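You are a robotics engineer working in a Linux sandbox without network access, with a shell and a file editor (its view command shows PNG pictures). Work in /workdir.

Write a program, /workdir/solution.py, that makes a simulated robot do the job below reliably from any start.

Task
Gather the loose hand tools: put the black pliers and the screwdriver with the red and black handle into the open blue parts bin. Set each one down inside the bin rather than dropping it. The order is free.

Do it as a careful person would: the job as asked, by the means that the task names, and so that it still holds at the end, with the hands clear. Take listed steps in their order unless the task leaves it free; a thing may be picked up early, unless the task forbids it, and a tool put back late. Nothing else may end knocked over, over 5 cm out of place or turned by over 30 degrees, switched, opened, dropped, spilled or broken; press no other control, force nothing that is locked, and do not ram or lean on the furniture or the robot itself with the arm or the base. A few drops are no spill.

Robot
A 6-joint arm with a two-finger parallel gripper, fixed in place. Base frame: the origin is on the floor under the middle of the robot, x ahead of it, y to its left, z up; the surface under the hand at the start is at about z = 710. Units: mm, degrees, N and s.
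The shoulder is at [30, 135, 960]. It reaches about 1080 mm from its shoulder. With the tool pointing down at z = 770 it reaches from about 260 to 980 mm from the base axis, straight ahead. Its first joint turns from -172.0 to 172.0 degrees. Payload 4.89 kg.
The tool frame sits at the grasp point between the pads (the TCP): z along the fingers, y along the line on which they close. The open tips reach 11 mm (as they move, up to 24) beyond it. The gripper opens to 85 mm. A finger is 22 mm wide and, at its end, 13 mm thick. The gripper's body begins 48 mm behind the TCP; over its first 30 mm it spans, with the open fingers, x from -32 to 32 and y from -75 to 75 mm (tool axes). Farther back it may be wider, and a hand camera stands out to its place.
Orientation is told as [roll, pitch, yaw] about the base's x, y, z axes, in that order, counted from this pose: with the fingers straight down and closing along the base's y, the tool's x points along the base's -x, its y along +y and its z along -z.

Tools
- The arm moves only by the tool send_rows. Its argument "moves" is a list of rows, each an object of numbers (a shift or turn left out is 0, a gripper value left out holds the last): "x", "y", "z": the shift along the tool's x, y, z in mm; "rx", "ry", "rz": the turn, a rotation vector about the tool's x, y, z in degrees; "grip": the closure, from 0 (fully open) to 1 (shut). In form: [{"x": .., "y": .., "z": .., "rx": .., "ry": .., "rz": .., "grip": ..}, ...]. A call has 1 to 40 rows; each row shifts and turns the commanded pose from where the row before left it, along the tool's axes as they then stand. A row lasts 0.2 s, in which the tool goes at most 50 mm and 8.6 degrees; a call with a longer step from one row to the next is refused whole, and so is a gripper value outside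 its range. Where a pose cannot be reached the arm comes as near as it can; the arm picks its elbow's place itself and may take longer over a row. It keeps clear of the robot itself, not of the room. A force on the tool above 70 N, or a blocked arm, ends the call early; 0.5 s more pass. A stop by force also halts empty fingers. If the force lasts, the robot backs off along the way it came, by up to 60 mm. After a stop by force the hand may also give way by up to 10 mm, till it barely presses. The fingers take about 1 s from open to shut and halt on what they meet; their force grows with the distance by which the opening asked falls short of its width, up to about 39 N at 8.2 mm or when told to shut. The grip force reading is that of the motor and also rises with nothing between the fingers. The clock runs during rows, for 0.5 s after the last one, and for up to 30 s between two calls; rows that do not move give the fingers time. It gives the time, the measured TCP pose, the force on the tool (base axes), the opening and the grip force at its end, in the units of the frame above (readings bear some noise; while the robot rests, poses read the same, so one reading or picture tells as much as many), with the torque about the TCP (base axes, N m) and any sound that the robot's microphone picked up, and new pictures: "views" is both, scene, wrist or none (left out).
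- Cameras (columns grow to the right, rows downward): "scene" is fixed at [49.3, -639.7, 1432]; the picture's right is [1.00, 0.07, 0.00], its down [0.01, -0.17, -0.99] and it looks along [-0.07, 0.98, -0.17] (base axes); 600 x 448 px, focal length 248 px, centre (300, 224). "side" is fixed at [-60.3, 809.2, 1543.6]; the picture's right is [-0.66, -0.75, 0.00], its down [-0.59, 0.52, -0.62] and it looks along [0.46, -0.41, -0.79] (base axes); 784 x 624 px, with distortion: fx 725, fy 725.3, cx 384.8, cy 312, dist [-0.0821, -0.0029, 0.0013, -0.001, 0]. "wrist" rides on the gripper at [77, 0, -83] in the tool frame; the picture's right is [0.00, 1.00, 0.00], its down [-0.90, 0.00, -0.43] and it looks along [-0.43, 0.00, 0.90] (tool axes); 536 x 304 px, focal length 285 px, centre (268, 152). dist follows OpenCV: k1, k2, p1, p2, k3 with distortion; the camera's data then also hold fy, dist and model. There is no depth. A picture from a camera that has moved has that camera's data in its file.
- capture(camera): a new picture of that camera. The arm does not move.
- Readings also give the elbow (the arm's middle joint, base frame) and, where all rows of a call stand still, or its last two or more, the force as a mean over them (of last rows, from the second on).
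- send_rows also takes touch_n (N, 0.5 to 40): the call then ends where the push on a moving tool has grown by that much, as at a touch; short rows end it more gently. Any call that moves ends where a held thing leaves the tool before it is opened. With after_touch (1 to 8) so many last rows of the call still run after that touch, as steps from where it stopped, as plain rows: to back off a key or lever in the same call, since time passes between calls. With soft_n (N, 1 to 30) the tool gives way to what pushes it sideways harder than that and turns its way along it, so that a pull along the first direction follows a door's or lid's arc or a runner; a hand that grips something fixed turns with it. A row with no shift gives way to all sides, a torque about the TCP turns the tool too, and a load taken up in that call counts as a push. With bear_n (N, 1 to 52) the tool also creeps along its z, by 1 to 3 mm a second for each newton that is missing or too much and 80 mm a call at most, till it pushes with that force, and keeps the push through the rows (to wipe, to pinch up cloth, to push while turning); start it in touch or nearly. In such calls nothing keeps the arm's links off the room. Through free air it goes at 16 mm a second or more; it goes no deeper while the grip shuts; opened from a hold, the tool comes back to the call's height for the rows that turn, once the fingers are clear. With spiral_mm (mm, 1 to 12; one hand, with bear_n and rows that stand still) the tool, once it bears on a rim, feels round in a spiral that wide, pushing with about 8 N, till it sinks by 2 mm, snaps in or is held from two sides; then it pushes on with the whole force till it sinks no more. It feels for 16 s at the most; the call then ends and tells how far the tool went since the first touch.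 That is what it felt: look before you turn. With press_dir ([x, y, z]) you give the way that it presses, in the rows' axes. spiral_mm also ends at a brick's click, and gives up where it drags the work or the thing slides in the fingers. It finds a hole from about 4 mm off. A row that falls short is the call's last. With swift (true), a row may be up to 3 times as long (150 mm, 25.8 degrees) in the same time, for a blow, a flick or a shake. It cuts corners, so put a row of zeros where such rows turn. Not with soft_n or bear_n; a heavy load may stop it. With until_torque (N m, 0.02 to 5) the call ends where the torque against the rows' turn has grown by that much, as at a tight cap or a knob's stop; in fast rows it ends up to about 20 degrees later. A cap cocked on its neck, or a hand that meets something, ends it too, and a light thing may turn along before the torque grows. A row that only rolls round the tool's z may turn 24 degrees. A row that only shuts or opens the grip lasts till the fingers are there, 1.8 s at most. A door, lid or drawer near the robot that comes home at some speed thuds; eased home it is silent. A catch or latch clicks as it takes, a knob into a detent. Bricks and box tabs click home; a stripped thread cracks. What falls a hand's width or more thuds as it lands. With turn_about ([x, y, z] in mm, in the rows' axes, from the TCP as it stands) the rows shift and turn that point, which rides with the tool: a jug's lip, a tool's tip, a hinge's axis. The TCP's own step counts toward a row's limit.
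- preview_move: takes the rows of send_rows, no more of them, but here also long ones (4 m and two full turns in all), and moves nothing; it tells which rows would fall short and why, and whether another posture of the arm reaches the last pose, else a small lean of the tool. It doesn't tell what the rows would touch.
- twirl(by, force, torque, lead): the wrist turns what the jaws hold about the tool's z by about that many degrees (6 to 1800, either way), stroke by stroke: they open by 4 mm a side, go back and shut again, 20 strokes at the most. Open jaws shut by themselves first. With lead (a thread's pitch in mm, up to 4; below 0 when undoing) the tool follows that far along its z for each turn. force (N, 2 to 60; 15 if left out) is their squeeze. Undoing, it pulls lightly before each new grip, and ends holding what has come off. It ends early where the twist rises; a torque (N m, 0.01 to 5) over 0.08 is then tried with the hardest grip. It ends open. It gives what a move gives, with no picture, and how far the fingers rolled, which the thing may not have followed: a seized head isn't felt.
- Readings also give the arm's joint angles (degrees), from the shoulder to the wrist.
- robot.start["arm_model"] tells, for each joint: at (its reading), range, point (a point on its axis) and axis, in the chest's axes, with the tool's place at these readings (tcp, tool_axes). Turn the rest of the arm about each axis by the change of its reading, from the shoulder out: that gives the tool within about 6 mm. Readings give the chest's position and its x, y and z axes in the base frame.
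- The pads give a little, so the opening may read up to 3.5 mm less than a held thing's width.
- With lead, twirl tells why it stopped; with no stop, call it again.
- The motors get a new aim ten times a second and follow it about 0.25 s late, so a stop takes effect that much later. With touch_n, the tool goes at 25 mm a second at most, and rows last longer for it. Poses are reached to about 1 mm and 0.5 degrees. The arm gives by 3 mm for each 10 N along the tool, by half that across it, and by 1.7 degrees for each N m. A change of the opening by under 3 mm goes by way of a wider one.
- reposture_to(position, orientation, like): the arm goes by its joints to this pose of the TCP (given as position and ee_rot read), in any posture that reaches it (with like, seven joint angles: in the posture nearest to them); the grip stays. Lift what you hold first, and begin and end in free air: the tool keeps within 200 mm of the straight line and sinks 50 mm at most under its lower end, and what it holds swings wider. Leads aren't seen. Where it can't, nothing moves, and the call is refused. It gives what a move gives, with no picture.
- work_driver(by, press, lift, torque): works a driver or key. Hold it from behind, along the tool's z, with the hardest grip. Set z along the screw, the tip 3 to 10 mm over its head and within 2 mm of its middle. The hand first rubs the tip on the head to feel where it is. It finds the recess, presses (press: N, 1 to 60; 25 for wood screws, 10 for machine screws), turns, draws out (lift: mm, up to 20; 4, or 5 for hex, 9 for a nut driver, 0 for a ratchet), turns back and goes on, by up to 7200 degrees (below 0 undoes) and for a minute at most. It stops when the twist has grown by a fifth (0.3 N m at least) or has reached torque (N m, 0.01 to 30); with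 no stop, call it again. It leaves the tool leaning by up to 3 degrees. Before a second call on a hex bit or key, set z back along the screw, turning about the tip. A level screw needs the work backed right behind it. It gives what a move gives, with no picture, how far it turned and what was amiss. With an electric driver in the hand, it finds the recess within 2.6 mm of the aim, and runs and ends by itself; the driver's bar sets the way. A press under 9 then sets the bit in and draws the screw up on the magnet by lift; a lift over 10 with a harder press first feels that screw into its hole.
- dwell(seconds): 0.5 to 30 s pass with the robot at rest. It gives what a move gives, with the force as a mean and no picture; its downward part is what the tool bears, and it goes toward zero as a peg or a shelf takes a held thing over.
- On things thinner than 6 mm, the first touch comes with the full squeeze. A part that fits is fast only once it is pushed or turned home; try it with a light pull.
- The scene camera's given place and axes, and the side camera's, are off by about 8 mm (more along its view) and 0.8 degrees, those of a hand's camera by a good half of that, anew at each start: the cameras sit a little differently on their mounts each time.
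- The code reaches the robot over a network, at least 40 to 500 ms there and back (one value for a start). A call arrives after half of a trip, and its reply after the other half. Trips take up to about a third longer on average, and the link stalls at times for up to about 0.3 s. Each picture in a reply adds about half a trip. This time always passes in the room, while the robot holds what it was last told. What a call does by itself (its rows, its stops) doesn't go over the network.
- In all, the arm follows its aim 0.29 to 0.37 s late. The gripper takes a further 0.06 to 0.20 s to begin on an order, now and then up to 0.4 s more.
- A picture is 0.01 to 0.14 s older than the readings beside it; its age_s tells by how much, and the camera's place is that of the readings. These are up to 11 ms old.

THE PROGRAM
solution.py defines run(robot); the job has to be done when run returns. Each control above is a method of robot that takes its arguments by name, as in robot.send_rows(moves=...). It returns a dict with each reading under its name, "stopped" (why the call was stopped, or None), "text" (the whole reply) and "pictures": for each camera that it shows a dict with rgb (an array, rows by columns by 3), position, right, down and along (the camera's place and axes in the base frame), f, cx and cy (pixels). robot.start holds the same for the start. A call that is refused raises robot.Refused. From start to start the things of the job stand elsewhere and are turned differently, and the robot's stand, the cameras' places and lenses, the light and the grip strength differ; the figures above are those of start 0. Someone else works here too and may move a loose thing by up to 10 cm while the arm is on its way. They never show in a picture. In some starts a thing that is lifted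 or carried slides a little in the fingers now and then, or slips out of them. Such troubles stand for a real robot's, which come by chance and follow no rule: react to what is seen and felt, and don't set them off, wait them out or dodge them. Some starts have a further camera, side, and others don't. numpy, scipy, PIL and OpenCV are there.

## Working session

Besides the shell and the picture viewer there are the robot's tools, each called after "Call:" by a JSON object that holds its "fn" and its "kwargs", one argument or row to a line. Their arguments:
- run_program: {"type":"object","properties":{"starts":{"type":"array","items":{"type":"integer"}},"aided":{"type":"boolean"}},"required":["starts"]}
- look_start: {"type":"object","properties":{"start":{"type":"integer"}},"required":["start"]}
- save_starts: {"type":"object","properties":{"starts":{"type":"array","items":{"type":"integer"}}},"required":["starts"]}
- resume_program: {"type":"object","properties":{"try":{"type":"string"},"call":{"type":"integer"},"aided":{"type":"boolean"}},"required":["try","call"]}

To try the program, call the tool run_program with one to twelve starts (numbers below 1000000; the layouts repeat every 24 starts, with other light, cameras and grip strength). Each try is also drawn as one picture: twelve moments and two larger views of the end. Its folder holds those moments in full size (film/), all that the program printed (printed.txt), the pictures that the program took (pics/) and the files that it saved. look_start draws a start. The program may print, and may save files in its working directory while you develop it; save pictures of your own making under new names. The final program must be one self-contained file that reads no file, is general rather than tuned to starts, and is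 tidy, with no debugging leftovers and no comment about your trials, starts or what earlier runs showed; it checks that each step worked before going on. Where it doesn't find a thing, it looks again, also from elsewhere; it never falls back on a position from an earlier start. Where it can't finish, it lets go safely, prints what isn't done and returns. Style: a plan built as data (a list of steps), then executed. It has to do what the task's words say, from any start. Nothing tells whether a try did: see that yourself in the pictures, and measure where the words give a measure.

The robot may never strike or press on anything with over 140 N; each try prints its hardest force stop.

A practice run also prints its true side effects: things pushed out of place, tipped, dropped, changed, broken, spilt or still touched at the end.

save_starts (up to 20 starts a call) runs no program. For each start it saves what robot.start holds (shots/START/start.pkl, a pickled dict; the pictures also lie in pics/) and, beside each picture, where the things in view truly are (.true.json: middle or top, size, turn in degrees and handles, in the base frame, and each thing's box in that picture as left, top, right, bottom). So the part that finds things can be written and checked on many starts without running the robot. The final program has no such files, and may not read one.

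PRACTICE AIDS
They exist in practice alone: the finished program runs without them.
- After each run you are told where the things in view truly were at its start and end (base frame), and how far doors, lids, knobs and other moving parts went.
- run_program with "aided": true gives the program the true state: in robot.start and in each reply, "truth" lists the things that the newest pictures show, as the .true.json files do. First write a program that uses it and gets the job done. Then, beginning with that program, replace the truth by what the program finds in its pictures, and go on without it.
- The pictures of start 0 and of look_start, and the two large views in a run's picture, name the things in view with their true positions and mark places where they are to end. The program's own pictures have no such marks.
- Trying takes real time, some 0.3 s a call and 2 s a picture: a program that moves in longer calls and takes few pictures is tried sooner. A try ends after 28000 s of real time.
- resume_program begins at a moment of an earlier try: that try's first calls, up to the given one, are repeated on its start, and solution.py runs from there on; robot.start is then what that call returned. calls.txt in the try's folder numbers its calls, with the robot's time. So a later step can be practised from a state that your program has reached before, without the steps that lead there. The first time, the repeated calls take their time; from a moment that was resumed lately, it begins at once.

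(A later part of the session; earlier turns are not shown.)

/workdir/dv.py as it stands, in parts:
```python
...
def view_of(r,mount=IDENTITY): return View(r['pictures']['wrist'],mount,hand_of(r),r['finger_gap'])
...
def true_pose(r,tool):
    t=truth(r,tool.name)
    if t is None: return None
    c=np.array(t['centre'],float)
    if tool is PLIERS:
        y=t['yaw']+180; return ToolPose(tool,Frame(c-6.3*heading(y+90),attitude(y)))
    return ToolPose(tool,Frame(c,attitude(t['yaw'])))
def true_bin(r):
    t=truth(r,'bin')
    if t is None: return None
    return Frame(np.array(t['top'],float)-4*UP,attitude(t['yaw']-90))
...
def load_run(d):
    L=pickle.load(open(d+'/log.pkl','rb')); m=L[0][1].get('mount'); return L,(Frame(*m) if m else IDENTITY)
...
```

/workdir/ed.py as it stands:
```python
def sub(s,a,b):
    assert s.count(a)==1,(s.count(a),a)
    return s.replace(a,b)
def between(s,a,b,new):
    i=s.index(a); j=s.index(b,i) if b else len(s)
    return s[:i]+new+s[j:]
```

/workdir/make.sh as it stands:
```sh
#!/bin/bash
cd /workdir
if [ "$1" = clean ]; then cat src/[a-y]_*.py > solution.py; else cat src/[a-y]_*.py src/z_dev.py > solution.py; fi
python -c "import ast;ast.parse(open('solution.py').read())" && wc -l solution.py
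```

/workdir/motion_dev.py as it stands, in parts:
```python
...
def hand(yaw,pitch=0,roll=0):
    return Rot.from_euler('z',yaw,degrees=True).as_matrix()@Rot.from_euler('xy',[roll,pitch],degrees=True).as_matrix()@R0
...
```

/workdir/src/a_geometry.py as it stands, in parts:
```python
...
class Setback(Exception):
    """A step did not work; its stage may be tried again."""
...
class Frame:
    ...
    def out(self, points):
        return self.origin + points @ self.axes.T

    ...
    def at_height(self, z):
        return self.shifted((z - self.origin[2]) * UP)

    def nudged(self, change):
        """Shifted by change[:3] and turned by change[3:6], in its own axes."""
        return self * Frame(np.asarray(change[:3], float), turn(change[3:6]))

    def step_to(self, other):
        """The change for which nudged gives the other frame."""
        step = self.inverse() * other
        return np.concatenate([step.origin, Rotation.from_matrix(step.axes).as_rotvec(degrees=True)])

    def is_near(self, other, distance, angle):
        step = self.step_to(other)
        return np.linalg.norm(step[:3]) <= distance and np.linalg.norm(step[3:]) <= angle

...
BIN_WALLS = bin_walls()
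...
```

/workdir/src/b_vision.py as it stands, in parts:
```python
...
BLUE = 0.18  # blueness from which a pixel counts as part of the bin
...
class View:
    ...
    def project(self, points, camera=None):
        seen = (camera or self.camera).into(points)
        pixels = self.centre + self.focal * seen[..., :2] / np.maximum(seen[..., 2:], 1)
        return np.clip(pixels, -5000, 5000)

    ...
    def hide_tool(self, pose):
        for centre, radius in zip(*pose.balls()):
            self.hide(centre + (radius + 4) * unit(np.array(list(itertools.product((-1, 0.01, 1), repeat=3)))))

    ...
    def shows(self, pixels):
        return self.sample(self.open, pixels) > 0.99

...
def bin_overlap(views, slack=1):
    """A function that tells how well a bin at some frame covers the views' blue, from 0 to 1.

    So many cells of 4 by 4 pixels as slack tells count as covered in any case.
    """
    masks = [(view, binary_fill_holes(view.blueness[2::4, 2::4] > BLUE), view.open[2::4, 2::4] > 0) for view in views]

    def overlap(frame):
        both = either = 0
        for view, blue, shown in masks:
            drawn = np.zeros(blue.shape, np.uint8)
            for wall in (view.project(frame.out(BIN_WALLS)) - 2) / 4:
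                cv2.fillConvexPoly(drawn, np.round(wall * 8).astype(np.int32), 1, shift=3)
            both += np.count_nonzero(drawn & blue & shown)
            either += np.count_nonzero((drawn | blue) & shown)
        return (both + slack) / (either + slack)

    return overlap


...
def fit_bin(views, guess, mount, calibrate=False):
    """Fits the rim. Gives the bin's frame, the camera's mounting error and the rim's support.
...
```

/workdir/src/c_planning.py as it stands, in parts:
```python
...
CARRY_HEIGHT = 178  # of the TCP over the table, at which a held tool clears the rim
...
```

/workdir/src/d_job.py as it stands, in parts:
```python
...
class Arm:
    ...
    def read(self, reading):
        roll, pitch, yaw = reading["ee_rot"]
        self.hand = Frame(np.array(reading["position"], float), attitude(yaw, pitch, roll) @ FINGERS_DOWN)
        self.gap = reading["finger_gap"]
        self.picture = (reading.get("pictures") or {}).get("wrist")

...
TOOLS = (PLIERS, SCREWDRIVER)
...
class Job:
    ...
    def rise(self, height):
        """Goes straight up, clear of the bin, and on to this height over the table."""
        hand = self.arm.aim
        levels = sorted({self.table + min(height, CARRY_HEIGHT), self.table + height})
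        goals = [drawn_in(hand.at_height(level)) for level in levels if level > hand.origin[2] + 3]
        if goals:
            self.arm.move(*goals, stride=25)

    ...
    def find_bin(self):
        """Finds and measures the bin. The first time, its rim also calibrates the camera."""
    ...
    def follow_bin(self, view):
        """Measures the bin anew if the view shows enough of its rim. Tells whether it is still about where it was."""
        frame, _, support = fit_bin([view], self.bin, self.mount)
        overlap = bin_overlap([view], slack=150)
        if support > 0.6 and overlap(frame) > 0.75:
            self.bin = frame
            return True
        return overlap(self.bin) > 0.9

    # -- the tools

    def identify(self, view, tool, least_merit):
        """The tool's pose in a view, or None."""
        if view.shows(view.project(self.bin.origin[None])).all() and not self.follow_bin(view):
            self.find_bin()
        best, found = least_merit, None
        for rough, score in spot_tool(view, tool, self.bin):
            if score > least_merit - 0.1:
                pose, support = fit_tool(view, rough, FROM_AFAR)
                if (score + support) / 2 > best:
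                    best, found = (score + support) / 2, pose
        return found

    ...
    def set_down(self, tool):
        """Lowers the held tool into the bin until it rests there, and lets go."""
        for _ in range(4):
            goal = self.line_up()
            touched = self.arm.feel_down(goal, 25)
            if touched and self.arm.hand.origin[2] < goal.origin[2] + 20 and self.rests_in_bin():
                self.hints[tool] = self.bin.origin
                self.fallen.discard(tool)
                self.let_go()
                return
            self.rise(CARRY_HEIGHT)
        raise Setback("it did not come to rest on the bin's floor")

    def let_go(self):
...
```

View /workdir/v/m.png

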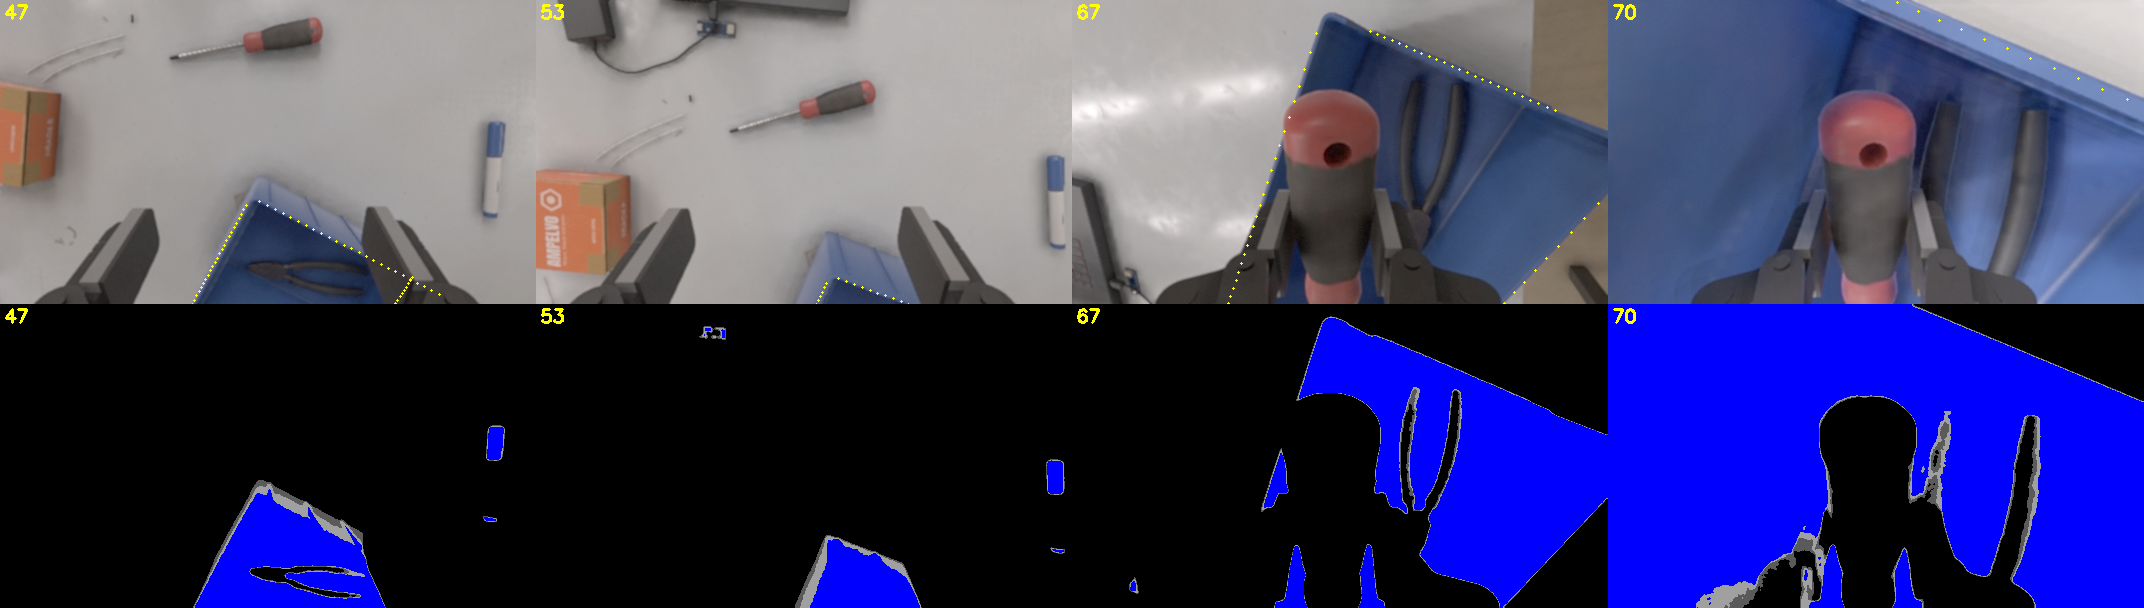

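```bash
cd /workdir && python - <<'EOF'
from ed import *
p='src/b_vision.py'; s=open(p).read()
s=between(s,'    masks = [(view, binary_fill','    return overlap','''    masks = []
    for view in views:
        blueness, shown = view.blueness[2::4, 2::4], view.open[2::4, 2::4] > 0
        sheen = (np.percentile(np.minimum(blueness, BLUE), 30) + BLUE) / 2  # the least blueness of a glossy wall
        masks.append((view, shown, blueness > BLUE, binary_fill_holes((blueness > sheen) | ~shown)))

    def overlap(frame):
        both = either = slack
        for view, shown, blue, bluish in masks:
            drawn = np.zeros(blue.shape, np.uint8)
            for wall in (view.project(frame.out(BIN_WALLS)) - 2) / 4:
                cv2.fillConvexPoly(drawn, np.round(wall * 8).astype(np.int32), 1, shift=3)
            both += np.count_nonzero(drawn & bluish & shown)
            either += np.count_nonzero((drawn | blue) & shown)
        return both / either

''')
open(p,'w').write(s)
p='src/d_job.py'; s=open(p).read()
s=between(s,"        overlap = bin_overlap([view], slack=150)","    # -- the tools",'''        overlap = bin_overlap([view], slack=150)
        if support > (0.8 if frame.is_near(self.bin, 4, 2) else 0.55) and overlap(frame) > 0.8:
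            self.bin = frame
        return overlap(self.bin) > 0.85

''')
s=sub(s,'''self.arm.hand.origin[2] < goal.origin[2] + 20 and''','''self.arm.hand.origin[2] < goal.origin[2] + 17 and''')
s=sub(s,'''                return
            self.rise(CARRY_HEIGHT)
        raise Setback("it did not come''','''                return
            self.find_bin()
        raise Setback("it did not come''')
open(p,'w').write(s)
p='src/c_planning.py'; s=open(p).read()
open(p,'w').write(s)
EOF
./make.sh; cat > t9.py <<'EOF'
from dv import *
for d in sorted(sum((glob.glob('runs/'+a) for a in sys.argv[1:]),[])):
    L,m=load_run(d); tb=None; o=[]
    for k,(tag,r) in enumerate(L):
        tb=true_bin(r) or tb
        if not r.get('pictures') or tb is None or not tag.startswith(('set_down/line_up','find_tool')) or 'find_bin' in tag: continue
        v=view_of(r,m); b=tb.at_height(L[0][1]['table'])
        if tag.startswith('set_down'):
            for t in TOOLS:
                p=true_pose(r,t)
                if p and p.frame.origin[2]>800: v.hide_tool(p)
        elif not v.shows(v.project(b.origin[None])).all(): continue
        f,_,s=fit_bin([v],b,m); ov=bin_overlap([v],150); e=b.step_to(f)
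        o.append(f"{'L' if tag[0]=='s' else 'f'}{s*100:.0f}/{ov(b)*100:.0f}/{min(ov(b.nudged([0,25,0,0,0,0])),9)*100:.0f}"+(f"!{np.hypot(*e[:2]):.0f}" if np.hypot(*e[:2])>2.5 else ''))
    print(d[5:],' '.join(o))
EOF
python t9.py '009*' '010*'
```

```text
1289 solution.py
009_start1 f96/97/81 f45/96/86 L97/98/61 f100/97/71 f95/96/81 L100/95/77 f100/96/70 f100/96/70
009_start18 f100/96/78 f45/96/83 L97/98/66 f98/98/73 f100/96/78 f70/98/92 f45/96/83 L100/98/88 f98/94/77 f100/97/83 f84/98/82 f88/97/81 f87/98/84 L100/99/65 f98/98/73 f100/97/73
009_start5 f100/96/75 f100/97/88 f0/97/97 f0/97/84 L74/98/67 f100/98/72 f100/95/76 f100/98/88 f0/95/87 f0/95/86 f0/90/81 L60/96/63 f99/97/72 f99/98/72
009_start7 f100/96/80 L90/96/60 f99/96/74 f97/96/74!3 f100/96/79 f100/96/80 f100/96/78 f100/99/93 f50/96/88 L79/98/72 f99/95/75 f99/96/75
010_start11 f100/97/86 f91/96/80 f55/97/91!3 f30/95/84!3 L83/94/64 f93/96/71 f100/98/86 f100/96/80 f55/98/91 L100/98/63 f96/96/71 f97/96/71
010_start12 f98/95/81!4 f10/94/75 L87/94/56 f99/97/73 f94/94/77!3 L100/99/72 f100/98/74 f100/98/73
010_start2 f84/99/81 f95/95/81 L60/97/65!3 f100/96/72 f77/99/82 L54/98/65 f100/96/71 f99/96/71
010_start4 f100/95/74 L88/94/57 f100/96/70 f100/94/73 f94/100/96!3 L100/97/67 f99/96/70 f99/96/70
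010_start6 f98/96/82 f100/97/93 f86/98/85 L97/97/66 f99/97/75 f98/96/82 f100/97/93 f5/98/79 L85/96/75 f95/95/69 f90/96/78 L96/99/64 f100/97/75 f100/98/75
010_start9 f100/96/79 L91/99/58 f97/94/72 f97/98/93!3 f100/96/79 f88/98/80 f84/98/81 f0/95/90 L100/99/67 f100/97/70 f100/96/70
```

Call:
{"fn": "run_program", "kwargs": {
  "starts": [37,38,39,41,43,44,46,47],
  "aided": true
}}

```text
start 37: the program ran to its end; ended at 268 s after 62 calls; force stops 0; side effects: none; picture: runs/011_start37/film.png
truly, at the start (base frame, mm): black pliers middle [606.0, 676.0, 717.0], turned -120.0 degrees; parts bin top [275.0, 862.0, 714.0], turned -174.0 degrees; cross screwdriver middle [318.0, 420.0, 725.0], turned -3.0 degrees; marker pen middle [127.0, 552.0, 719.0], turned -45.0 degrees
truly, at the end (base frame, mm): black pliers middle [295.0, 878.0, 721.0], turned -103.0 degrees; parts bin top [275.0, 862.0, 714.0], turned -174.0 degrees; cross screwdriver middle [247.0, 861.0, 729.0], turned -100.0 degrees; parts bin middle [275.0, 862.0, 772.0], turned -174.0 degrees; pliers handle middle [311.0, 866.0, 721.0], turned to 0.0 degrees (shut 0.0, open 30.0); marker pen middle [127.0, 552.0, 719.0], turned -45.0 degrees
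truly, parts that move: pliers handle turns from 0 (shut) to 30 (open) degrees: -0 at the start, -0 to 1 on the way, 0 at the end; orange box lid turns from 0 (shut) to 120 (open) degrees: 2 at the start, 2 to 2 on the way, 2 at the end; black laptop lid turns from 0 (shut) to 105 (open) degrees: 107 at the start, 107 to 107 on the way, 107 at the end; space bar slides from 0 (shut) to 2 (open) mm: -0 at the start, -0 to -0 on the way, -0 at the end
Trying to put the pair of pliers into the bin: it slipped out of the fingers.
Done: pliers set down in the bin.
Done: screwdriver set down in the bin.

start 38: the program ran to its end; ended at 196 s after 50 calls; force stops 0; side effects: none; picture: runs/011_start38/film.png
truly, at the start (base frame, mm): black pliers middle [642.0, 641.0, 717.0], turned -120.0 degrees; parts bin top [303.0, 732.0, 714.0], turned -16.0 degrees; cross screwdriver middle [408.0, 474.0, 725.0], turned 6.0 degrees; marker pen middle [163.0, 516.0, 719.0], turned -45.0 degrees
truly, at the end (base frame, mm): black pliers middle [317.0, 712.0, 721.0], turned -125.0 degrees; parts bin top [303.0, 732.0, 714.0], turned -16.0 degrees; cross screwdriver middle [281.0, 743.0, 729.0], turned -127.0 degrees; parts bin middle [303.0, 732.0, 772.0], turned -16.0 degrees; pliers handle middle [328.0, 696.0, 721.0], turned to 0.0 degrees (shut 0.0, open 30.0); marker pen middle [163.0, 516.0, 719.0], turned -45.0 degrees
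truly, parts that move: pliers handle turns from 0 (shut) to 30 (open) degrees: -0 at the start, -0 to 0.7 on the way, 0 at the end; orange box lid turns from 0 (shut) to 120 (open) degrees: 2 at the start, 2 to 2 on the way, 2 at the end; black laptop lid turns from 0 (shut) to 105 (open) degrees: 107 at the start, 107 to 107 on the way, 107 at the end; space bar slides from 0 (shut) to 2 (open) mm: -0 at the start, -0 to -0 on the way, -0 at the end
Done: pliers set down in the bin.
Done: screwdriver set down in the bin.

start 39: the program ran to its end; ended at 201 s after 50 calls; force stops 0; side effects: none; picture: runs/011_start39/film.png
truly, at the start (base frame, mm): black pliers middle [642.0, 641.0, 717.0], turned -120.0 degrees; parts bin top [240.0, 776.0, 714.0], turned -73.0 degrees; cross screwdriver middle [314.0, 433.0, 725.0], turned 79.0 degrees; space bar middle [714.0, 411.0, 731.0], slid to -0.0 (shut 0.0, open 2.0); black laptop middle [753.0, 396.0, 720.0], turned -60.0 degrees; laptop charging plug middle [698.0, 581.0, 722.0], turned 117.0 degrees; pliers handle middle [654.0, 625.0, 717.0], turned to -0.0 degrees (shut 0.0, open 30.0); blue circuit board middle [686.0, 598.0, 714.0], turned 31.0 degrees; marker pen middle [163.0, 516.0, 719.0], turned -45.0 degrees; black laptop lid middle [889.0, 474.0, 858.0], turned to 107.0 degrees (shut 0.0, open 105.0)
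truly, at the end (base frame, mm): black pliers middle [233.0, 752.0, 721.0], turned 177.0 degrees; parts bin top [240.0, 776.0, 714.0], turned -73.0 degrees; cross screwdriver middle [237.0, 794.0, 729.0], turned 178.0 degrees; parts bin middle [240.0, 776.0, 772.0], turned -73.0 degrees; pliers handle middle [224.0, 733.0, 721.0], turned to 0.6 degrees (shut 0.0, open 30.0); marker pen middle [163.0, 516.0, 719.0], turned -45.0 degrees
truly, parts that move: space bar slides from 0 (shut) to 2 (open) mm: -0 at the start, -0 to -0 on the way, -0 at the end; pliers handle turns from 0 (shut) to 30 (open) degrees: -0 at the start, -0 to 0.8 on the way, 0.6 at the end; black laptop lid turns from 0 (shut) to 105 (open) degrees: 107 at the start, 107 to 107 on the way, 107 at the end; orange box lid turns from 0 (shut) to 120 (open) degrees: 2 at the start, 2 to 2 on the way, 2 at the end
Done: pliers set down in the bin.
Done: screwdriver set down in the bin.

start 41: the program ran to its end; ended at 191 s after 50 calls; force stops 0; side effects: none; picture: runs/011_start41/film.png
truly, at the start (base frame, mm): black pliers middle [571.0, 641.0, 717.0], turned -120.0 degrees; parts bin top [294.0, 819.0, 714.0], turned -180.0 degrees; cross screwdriver middle [300.0, 324.0, 725.0], turned -64.0 degrees; marker pen middle [92.0, 516.0, 719.0], turned -45.0 degrees
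truly, at the end (base frame, mm): black pliers middle [312.0, 833.0, 721.0], turned -110.0 degrees; parts bin top [294.0, 819.0, 714.0], turned -180.0 degrees; cross screwdriver middle [268.0, 825.0, 729.0], turned -100.0 degrees; parts bin middle [294.0, 819.0, 772.0], turned -180.0 degrees; pliers handle middle [328.0, 820.0, 721.0], turned to 0.7 degrees (shut 0.0, open 30.0); marker pen middle [92.0, 516.0, 719.0], turned -45.0 degrees
truly, parts that move: orange box lid turns from 0 (shut) to 120 (open) degrees: 2 at the start, 2 to 2 on the way, 2 at the end; pliers handle turns from 0 (shut) to 30 (open) degrees: -0 at the start, -0 to 0.8 on the way, 0.7 at the end; black laptop lid turns from 0 (shut) to 105 (open) degrees: 107 at the start, 107 to 107 on the way, 107 at the end; space bar slides from 0 (shut) to 2 (open) mm: -0 at the start, -0 to -0 on the way, -0 at the end
Done: pliers set down in the bin.
Done: screwdriver set down in the bin.

start 43: the program ran to its end; ended at 187 s after 48 calls; force stops 0; side effects: none; picture: runs/011_start43/film.png
truly, at the start (base frame, mm): black pliers middle [606.0, 605.0, 717.0], turned -120.0 degrees; parts bin top [322.0, 582.0, 714.0], turned -13.0 degrees; cross screwdriver middle [443.0, 259.0, 725.0], turned 107.0 degrees; parts bin middle [322.0, 582.0, 772.0], turned -13.0 degrees; marker pen middle [127.0, 481.0, 719.0], turned -45.0 degrees
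truly, at the end (base frame, mm): black pliers middle [337.0, 562.0, 721.0], turned -126.0 degrees; parts bin top [322.0, 582.0, 714.0], turned -13.0 degrees; cross screwdriver middle [303.0, 574.0, 729.0], turned -123.0 degrees; parts bin middle [322.0, 582.0, 772.0], turned -13.0 degrees; pliers handle middle [348.0, 545.0, 721.0], turned to 0.2 degrees (shut 0.0, open 30.0); marker pen middle [127.0, 481.0, 719.0], turned -45.0 degrees; blue circuit board middle [650.0, 563.0, 714.0], turned 31.0 degrees; laptop charging plug middle [663.0, 545.0, 722.0], turned 117.0 degrees; cut cable tie middle [648.0, 751.0, 711.0]
truly, parts that move: pliers handle turns from 0 (shut) to 30 (open) degrees: -0 at the start, -0 to 0.6 on the way, 0.2 at the end; space bar slides from 0 (shut) to 2 (open) mm: -0 at the start, -0 to -0 on the way, -0 at the end; black laptop lid turns from 0 (shut) to 105 (open) degrees: 107 at the start, 107 to 107 on the way, 107 at the end; orange box lid turns from 0 (shut) to 120 (open) degrees: 2 at the start, 2 to 2 on the way, 2 at the end; laptop power button slides from 0 (shut) to 2 (open) mm: -0 at the start, -0 to -0 on the way, -0 at the end
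Done: pliers set down in the bin.
Done: screwdriver set down in the bin.

start 44: the program ran to its end; ended at 197 s after 50 calls; force stops 0; side effects: none; picture: runs/011_start44/film.png
truly, at the start (base frame, mm): black pliers middle [606.0, 676.0, 717.0], turned -120.0 degrees; parts bin top [190.0, 744.0, 714.0], turned -102.0 degrees; cross screwdriver middle [368.0, 394.0, 725.0], turned -77.0 degrees; space bar middle [678.0, 447.0, 731.0], slid to -0.0 (shut 0.0, open 2.0); black laptop middle [718.0, 431.0, 720.0], turned -60.0 degrees; laptop charging plug middle [663.0, 616.0, 722.0], turned 117.0 degrees; blue circuit board middle [650.0, 634.0, 714.0], turned 31.0 degrees; pliers handle middle [619.0, 660.0, 717.0], turned to -0.0 degrees (shut 0.0, open 30.0); black laptop lid middle [854.0, 509.0, 858.0], turned to 107.0 degrees (shut 0.0, open 105.0)
truly, at the end (base frame, mm): black pliers middle [170.0, 726.0, 721.0], turned 149.0 degrees; parts bin top [190.0, 744.0, 714.0], turned -102.0 degrees; cross screwdriver middle [197.0, 757.0, 729.0], turned 149.0 degrees; parts bin middle [190.0, 744.0, 772.0], turned -102.0 degrees; pliers handle middle [154.0, 714.0, 721.0], turned to 0.0 degrees (shut 0.0, open 30.0); marker pen middle [127.0, 552.0, 719.0], turned -45.0 degrees
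truly, parts that move: space bar slides from 0 (shut) to 2 (open) mm: -0 at the start, -0 to -0 on the way, -0 at the end; pliers handle turns from 0 (shut) to 30 (open) degrees: -0 at the start, -0 to 0.5 on the way, 0 at the end; black laptop lid turns from 0 (shut) to 105 (open) degrees: 107 at the start, 107 to 107 on the way, 107 at the end; orange box lid turns from 0 (shut) to 120 (open) degrees: 2 at the start, 2 to 2 on the way, 2 at the end
Done: pliers set down in the bin.
Done: screwdriver set down in the bin.

start 46: the program ran to its end; ended at 225 s after 61 calls; force stops 0; side effects: none; picture: runs/011_start46/film.png
truly, at the start (base frame, mm): black pliers middle [606.0, 605.0, 717.0], turned -120.0 degrees; parts bin top [312.0, 795.0, 714.0], turned -12.0 degrees; cross screwdriver middle [402.0, 495.0, 725.0], turned 43.0 degrees; marker pen middle [127.0, 481.0, 719.0], turned -45.0 degrees; space bar middle [678.0, 376.0, 731.0], slid to -0.0 (shut 0.0, open 2.0); black laptop middle [718.0, 360.0, 720.0], turned -60.0 degrees
truly, at the end (base frame, mm): black pliers middle [271.0, 786.0, 721.0], turned -95.0 degrees; parts bin top [314.0, 795.0, 714.0], turned -11.0 degrees; cross screwdriver middle [329.0, 796.0, 729.0], turned 98.0 degrees; parts bin middle [314.0, 795.0, 772.0], turned -11.0 degrees; pliers handle middle [289.0, 777.0, 721.0], turned to -0.0 degrees (shut 0.0, open 30.0); marker pen middle [127.0, 481.0, 719.0], turned -45.0 degrees
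truly, parts that move: space bar slides from 0 (shut) to 2 (open) mm: -0 at the start, -0 to -0 on the way, -0 at the end; black laptop lid turns from 0 (shut) to 105 (open) degrees: 107 at the start, 107 to 107 on the way, 107 at the end; orange box lid turns from 0 (shut) to 120 (open) degrees: 2 at the start, 2 to 2 on the way, 2 at the end; pliers handle turns from 0 (shut) to 30 (open) degrees: -0 at the start, -0 to 2.6 on the way, -0 at the end
Trying to put the pair of pliers into the bin: it slipped out of the fingers.
Done: pliers set down in the bin.
Done: screwdriver set down in the bin.

start 47: the program ran to its end; ended at 189 s after 48 calls; force stops 0; side effects: none; picture: runs/011_start47/film.png
truly, at the start (base frame, mm): black pliers middle [712.0, 641.0, 717.0], turned -120.0 degrees; parts bin top [376.0, 834.0, 714.0], turned -44.0 degrees; cross screwdriver middle [459.0, 541.0, 725.0], turned -4.0 degrees; marker pen middle [233.0, 516.0, 719.0], turned -45.0 degrees
truly, at the end (base frame, mm): black pliers middle [377.0, 811.0, 721.0], turned -153.0 degrees; parts bin top [376.0, 834.0, 714.0], turned -44.0 degrees; cross screwdriver middle [363.0, 851.0, 729.0], turned -149.0 degrees; parts bin middle [376.0, 834.0, 772.0], turned -44.0 degrees; pliers handle middle [379.0, 791.0, 721.0], turned to 0.2 degrees (shut 0.0, open 30.0); marker pen middle [233.0, 516.0, 719.0], turned -45.0 degrees
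truly, parts that move: orange box lid turns from 0 (shut) to 120 (open) degrees: 2 at the start, 2 to 2 on the way, 2 at the end; pliers handle turns from 0 (shut) to 30 (open) degrees: -0 at the start, -0 to 0.2 on the way, 0.2 at the end; black laptop lid turns from 0 (shut) to 105 (open) degrees: 107 at the start, 107 to 107 on the way, 107 at the end; space bar slides from 0 (shut) to 2 (open) mm: -0 at the start, -0 to -0 on the way, -0 at the end
Done: pliers set down in the bin.
Done: screwdriver set down in the bin.
```

```bash
cd /workdir && ls && cat make.sh && wc -l src/*.py && cat src/a_geometry.py
```

```text
binfit0.py
cal.py
cal2.py
dv.py
ed.py
ev.py
make.sh
meas.py
mont.py
motion_dev.py
mounts.pkl
mounts0.pkl
old_experiment.py
pics
runs
shots
show.py
solution.py
src
start0
t1.py
t2.py
t3.py
t4.py
t5.pkl
t5.py
t6.py
t7.py
t8.py
t9.py
tab.py
tr.py
v
x0.pkl
#!/bin/bash
cd /workdir
if [ "$1" = clean ]; then cat src/[a-y]_*.py > solution.py; else cat src/[a-y]_*.py src/z_dev.py > solution.py; fi
python -c "import ast;ast.parse(open('solution.py').read())" && wc -l solution.py
  362 src/a_geometry.py
  275 src/b_vision.py
  183 src/c_planning.py
  424 src/d_job.py
   45 src/z_dev.py
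 1289 total
"""Gather the pliers and the screwdriver into the blue parts bin.

The wrist camera finds the bin, is calibrated on the bin's rim, and then finds
each tool. The tool is taken off the table, measured in the hand, lowered into
the bin until it touches, let go and looked at once more. Units are mm,
degrees and N.
"""
import collections
import functools
import heapq
import itertools
import math
from dataclasses import dataclass, replace

import cv2
import numpy as np
from scipy import fft
from scipy.ndimage import binary_fill_holes, gaussian_filter1d, map_coordinates
from scipy.optimize import least_squares
from scipy.spatial.transform import Rotation


class Setback(Exception):
    """A step did not work; its stage may be tried again."""

    weight = 2  # how much of a stage's patience it uses up


class Slip(Setback):
    """The held tool has left the fingers."""

    weight = 1


# ---------------------------------------------------------------- geometry

UP = np.array([0.0, 0.0, 1.0])
FINGERS_DOWN = np.diag([-1.0, 1.0, -1.0])


def heading(angle):
    return np.array([math.cos(math.radians(angle)), math.sin(math.radians(angle)), 0.0])


def direction_of(vector):
    return math.degrees(math.atan2(vector[1], vector[0]))


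def wrap(angle):
    return (angle + 180) % 360 - 180


def unit(vectors):
    return vectors / np.linalg.norm(vectors, axis=-1, keepdims=True)


def turn(vector):
    return Rotation.from_rotvec(vector, degrees=True).as_matrix()


def attitude(yaw, pitch=0.0, roll=0.0):
    return Rotation.from_euler("xyz", [roll, pitch, yaw], degrees=True).as_matrix()


@dataclass(frozen=True, eq=False)
class Frame:
    """A pose: an origin, and three axes as the columns of a matrix."""

    origin: np.ndarray
    axes: np.ndarray

    def out(self, points):
        return self.origin + points @ self.axes.T

    def into(self, points):
        return (points - self.origin) @ self.axes

    def __mul__(self, other):
        return Frame(self.out(other.origin), self.axes @ other.axes)

    def inverse(self):
        return Frame(self.into(np.zeros(3)), self.axes.T)

    def shifted(self, shift):
        return Frame(self.origin + shift, self.axes)

    def at_height(self, z):
        return self.shifted((z - self.origin[2]) * UP)

    def nudged(self, change):
        """Shifted by change[:3] and turned by change[3:6], in its own axes."""
        return self * Frame(np.asarray(change[:3], float), turn(change[3:6]))

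    def step_to(self, other):
        """The change for which nudged gives the other frame."""
        step = self.inverse() * other
        return np.concatenate([step.origin, Rotation.from_matrix(step.axes).as_rotvec(degrees=True)])

    def is_near(self, other, distance, angle):
        step = self.step_to(other)
        return np.linalg.norm(step[:3]) <= distance and np.linalg.norm(step[3:]) <= angle

    @property
    def yaw(self):
        return direction_of(self.axes[:, 0])


IDENTITY = Frame(np.zeros(3), np.eye(3))

# ------------------------------------------------------------ arm and hand

SHOULDER = np.array([60.0, 0.0, 960.0])  # where the first two joint axes meet
WRIST_OFFSET = 134  # of the wrist, sideways from the plane of the arm
WRIST_LINK = 100
HAND_LENGTH = 242
ARM_STRETCH = (230, 807)
WRIST_ROLL_LIMIT = 169
FULL_GAP = 85
FINGER_THICKNESS = 13
CAMERA_IN_HAND = np.array([77.0, 0.0, -83.0])


def azimuth_of(position):
    return direction_of(position - SHOULDER)


def posture(hand):
    """The arm's bearing, its stretch and the last joint's angle for a hand pose."""
    side_axis, fingers = hand.axes[:, 0], hand.axes[:, 2]
    wrist = hand.origin - HAND_LENGTH * fingers - SHOULDER
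    radius = max(math.hypot(wrist[0], wrist[1]), WRIST_OFFSET)
    bearing = direction_of(wrist) - math.degrees(math.asin(WRIST_OFFSET / radius))
    left = heading(bearing + 90)
    link = unit(np.cross(left, fingers))
    stretch = np.linalg.norm(wrist - WRIST_OFFSET * left + WRIST_LINK * link)
    roll = math.degrees(math.atan2(-link @ hand.axes[:, 1], link @ side_axis))
    return bearing, stretch, roll


def can_reach(hand):
    _, stretch, roll = posture(hand)
    return ARM_STRETCH[0] <= stretch <= ARM_STRETCH[1] and abs(roll) <= WRIST_ROLL_LIMIT


def tip_reach(gap):
    """How far beyond the TCP the fingers end; they swing on parallel links."""
    return math.sqrt(57.5 ** 2 - (gap / 2 - 5.5) ** 2) - 33


def fingertips(gap):
    half = gap / 2 + FINGER_THICKNESS
    return np.array([(x, y, tip_reach(gap)) for x in (-11, 11) for y in (-half, half)])


@functools.cache
def hand_hull(gap):
    """Points round the fingers, the gripper's body and the camera, in tool axes."""
    sections = [  # z, least x, most x, half width
        (tip_reach(gap), -11, 11, gap / 2 + FINGER_THICKNESS),
        (-38, -14, 14, gap / 2 + 32),
        (-55, -32, 32, 38),
        (-70, -10, 10, 62 + gap / 16),
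        (-74, -43, 98, 23),
        (-95, -54, 107, 28),
        (-130, -54, 107, 45),
    ]
    points = []
    for z, back, front, half in sections:
        points += [(x, y, z) for x in np.linspace(back, front, 7) for y in (-half, half)]
        points += [(x, y, z) for x in (back, front) for y in np.linspace(-half, half, 7)[1:-1]]
    return np.array(points)


# --------------------------------------------------------------------- bin
# The bin's frame lies on the table under its middle; x points to its low front.

RIM = np.array([117.1, 74.9, 123.6])  # half length, half width, height
FLOOR = np.array([110.5, 68.0, 4.0])  # inner half length, half width, height
WALL_SLOPE = 4 / 125
FRONT_HEIGHT = 66.5
LEDGE_EDGE, LEDGE_HEIGHT = 104, 112  # a ledge juts out from the back wall


def bin_walls():
    """The floor and the four walls, as quadrilaterals."""
    def corner(along, across, height):
        inset = (RIM[2] - height) * 0.04
        return along * (RIM[0] - inset), across * (RIM[1] - inset), height

    ring = [(1, 1), (-1, 1), (-1, -1), (1, -1)]
    tops = [RIM[2], RIM[2], RIM[2], FRONT_HEIGHT]
    walls = [[corner(*a, 0), corner(*b, 0), corner(*b, top), corner(*a, top)]
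             for a, b, top in zip(ring, ring[1:] + ring[:1], tops)]
    return np.array(walls + [[corner(*a, 0) for a in ring]])


def bin_rim():
    """Points on the walls' upper outer edges, each with its edge's tangent and outward normal."""
    length, width, height = RIM
    edges = [((10 - length, width, height), (length - 10, width, height)),
             ((length - 10, -width, height), (10 - length, -width, height)),
             ((-length, 10 - width, height), (-length, width - 10, height)),
             ((length, width - 14, FRONT_HEIGHT), (length, 14 - width, FRONT_HEIGHT))]
    points = np.concatenate([np.linspace(a, b, 25) for a, b in edges])
    tangents = np.repeat([unit(np.subtract(b, a)) for a, b in edges], 25, axis=0)
    return points, tangents, np.cross(UP, tangents)


BIN_WALLS = bin_walls()
RIM_POINTS, RIM_TANGENTS, RIM_NORMALS = bin_rim()


def over_bin(points, margin=0):
    """Which points, given in the bin's frame, are within its footprint."""
    return (np.abs(points[..., :2]) < RIM[:2] + margin).all(axis=-1)


def room_inside(points):
    """The least and the most (x, y) shift at which points can come straight down into the bin."""
    along, across, height = points[points[:, 2] < RIM[2] + 8].T
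    side = FLOOR[1] + WALL_SLOPE * height
    end = FLOOR[0] + WALL_SLOPE * height
    back = np.where(height < LEDGE_HEIGHT + 3, LEDGE_EDGE, end)
    front = np.where(height < FRONT_HEIGHT + 8, end, np.inf)
    return (np.array([np.max(-back - along), np.max(-side - across)]),
            np.array([np.min(front - along), np.min(side - across)]))


def clearance_from_bin(points):
    """How far points that come straight down stay from the bin's walls, all inside or all outside."""
    least, most = room_inside(points)
    low = points[points[:, 2] < RIM[2] + 12]
    outside = (np.abs(low[:, :2]) - RIM[:2]).max(axis=1).min()
    return max(outside, min(-least.max(), most.min()))


def shift_off_walls(points):
    """The level shift after which points can go straight up without catching on the bin."""
    if over_bin(points.mean(axis=0)):
        least, most = room_inside(points)
        margin = np.minimum((most - least) / 2, 4)
        return np.append(np.clip(0, least + margin, most - margin), 0)
    beyond = np.abs(points[:, :2]) - RIM[:2]
    nearest = beyond.max(axis=1).argmin()
    axis = beyond[nearest].argmax()
    return max(12 - beyond[nearest, axis], 0) * np.sign(points[nearest, axis]) * np.eye(3)[axis]


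# ------------------------------------------------------------------- tools
# A tool's frame lies in the middle of its axis; x points to its working end.

@dataclass(frozen=True)
class Grip:
    """A way to hold a tool."""

    point: tuple  # x, y in the tool's frame
    skew: float  # of the hand against the tool; at 0 the camera is over the handle's end
    width: float
    opening: float  # of the fingers as they come down
    cost: float


@dataclass(frozen=True)
class Limb:
    """A rod of round section, given by (x, y, radius) from end to end."""

    sections: list
    rounding: float  # the radius of the edge at its ends
    side: int = 0  # limbs of the sides 1 and -1 swing apart about the tool's pivot


class Tool:
    """A tool's shape, kept as points from which its outline is drawn for any view."""

    def __init__(self, name, axis_height, tip_clearance, limbs, grips, red=(), shiny=(), pivot=0.0, spreads=(0,)):
        self.name, self.axis_height, self.tip_clearance = name, axis_height, tip_clearance
        self.grips, self.pivot, self.spreads = grips, np.array([pivot, 0, 0]), spreads
        rows = []
        for limb in limbs:
            sections = np.array(limb.sections, float)
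            first, last = sections[[0, -1], 0]
            along = np.linspace(first + limb.rounding, last - limb.rounding, int((last - first) / 3))
            across, radius = (np.interp(along, sections[:, 0], sections[:, k]) for k in (1, 2))
            course, taper = np.arctan(np.gradient(across, along)), np.arctan(-np.gradient(radius, along))
            ball = np.minimum(radius, np.minimum(along - first, last - along))
            for k, section in enumerate(zip(along, across, radius, ball, course)):
                angles = [taper[k], np.pi - taper[k]]
                if k in (0, len(along) - 1):
                    angles += list(np.radians([20, 40, 60, 80, 100, 120, 140, 160]) * (1 if k else -1))
                rows += [(*section, limb.rounding, limb.side, angle, angle == taper[k]) for angle in angles]
        along, across, self.radii, ball, self.course, self.rounding, self.side, self.angle, once = np.array(rows).T
        self.centres = np.column_stack([along, across, np.zeros_like(along)])
        self.once = once > 0  # a section has several outline points; this marks one of them
        self.ball_radii = ball[self.once]
        self.is_red = np.array([any(a <= x <= b for a, b in red) for x in along[self.once]])
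        self.is_shiny = np.array([any(a <= x <= b for a, b in shiny) for x in along])

    def spread_by(self, spread):
        """The section's centre and the limb's tangent for each outline point."""
        swing = -self.side * math.radians(spread) / 2
        x, y, z = (self.centres - self.pivot).T
        cos, sin = np.cos(swing), np.sin(swing)
        centres = self.pivot + np.column_stack([cos * x - sin * y, sin * x + cos * y, z])
        return centres, np.column_stack([np.cos(self.course + swing), np.sin(self.course + swing), z])


@dataclass(frozen=True, eq=False)
class ToolPose:
    """Where a tool is, in some frame, and how far it is spread."""

    tool: Tool
    frame: Frame
    spread: float = 0.0

    def through(self, frame):
        return replace(self, frame=frame * self.frame)

    def balls(self):
        """The centres and radii of balls that fill the tool."""
        return self.frame.out(self.tool.spread_by(self.spread)[0][self.tool.once]), self.tool.ball_radii

    def outline(self, eye):
        """Points on the outline as seen from eye, and their outward normals."""
        tool = self.tool
        centres, tangents = tool.spread_by(self.spread)
        rays, tangents = self.frame.out(centres) - eye, tangents @ self.frame.axes.T
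        sideways = unit(np.cross(tangents, rays))
        outward = np.cos(tool.angle)[:, None] * sideways + np.sin(tool.angle)[:, None] * np.cross(unit(rays), sideways)
        radial = unit(outward - (outward * tangents).sum(axis=1, keepdims=True) * tangents)
        reach = tool.rounding[:, None] * outward + (tool.radii - tool.rounding)[:, None] * radial
        perspective = 1 + 0.5 * tool.radii ** 2 / (rays ** 2).sum(axis=1)
        return eye + rays + perspective[:, None] * reach, outward

    def hull(self):
        centres, radii = self.balls()
        extents = np.column_stack([radii, radii, np.minimum(radii, self.tool.axis_height)])
        return np.concatenate([centres + extents * way for way in (*np.eye(3), *-np.eye(3))])


PLIERS_HANDLE = [(-86, 15.9, 4.9), (-70, 17.6, 6.1), (-55, 19.1, 6.7), (-40, 19.4, 6.7), (-25, 18.6, 6.6),
                 (-10, 17.0, 6.3), (5, 14.4, 6.4), (25, 9.2, 7.4)]
PLIERS = Tool(
    "pliers", axis_height=7, tip_clearance=1.3, pivot=44.3, spreads=(0, 9, 18, 27),
    limbs=[Limb(PLIERS_HANDLE, 1.5, 1), Limb([(x, -y, radius) for x, y, radius in PLIERS_HANDLE], 1.5, -1),
           Limb([(31, 0, 10.0), (44, 0, 12.9), (56, 0, 12.3), (68, 0, 9.7), (86, 0, 4.3)], 3)],
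    grips=[Grip((-14, 17.4), -6, 13, 20, 0), Grip((-14, -17.4), 6, 13, 20, 0),
           Grip((-14, 17.4), 174, 13, 20, 1), Grip((-14, -17.4), -174, 13, 20, 1),
           Grip((-4, 0), 0, 47, 58, 3), Grip((-4, 0), 180, 47, 58, 4)])
SCREWDRIVER = Tool(
    "screwdriver", axis_height=15.5, tip_clearance=3.5, red=[(-102, -86), (-20, 1)], shiny=[(1, 87)],
    limbs=[Limb([(-101.2, 0, 15.6), (-86, 0, 16.5), (-70, 0, 16.4), (-50, 0, 16.1), (-35, 0, 14.4), (-23, 0, 11.8),
                 (-14, 0, 12.3), (0.8, 0, 12.0)], 7),
           Limb([(2, 0, 3.0), (102, 0, 3.0)], 2.5)],
    grips=[Grip((-48, 0), 180, 32, 48, 0), Grip((-48, 0), 0, 32, 48, 4),
           Grip((-32, 0), 180, 29, 46, 5), Grip((-64, 0), 180, 33, 48, 6),
           Grip((-32, 0), 0, 29, 46, 8), Grip((-64, 0), 0, 33, 48, 9)])


def lies_in_bin(pose):
    """Whether a tool, given in the bin's frame, lies low down between the walls."""
    centres, _ = pose.balls()
    return bool(over_bin(centres).all() and centres[:, 2].max() < FRONT_HEIGHT)
```

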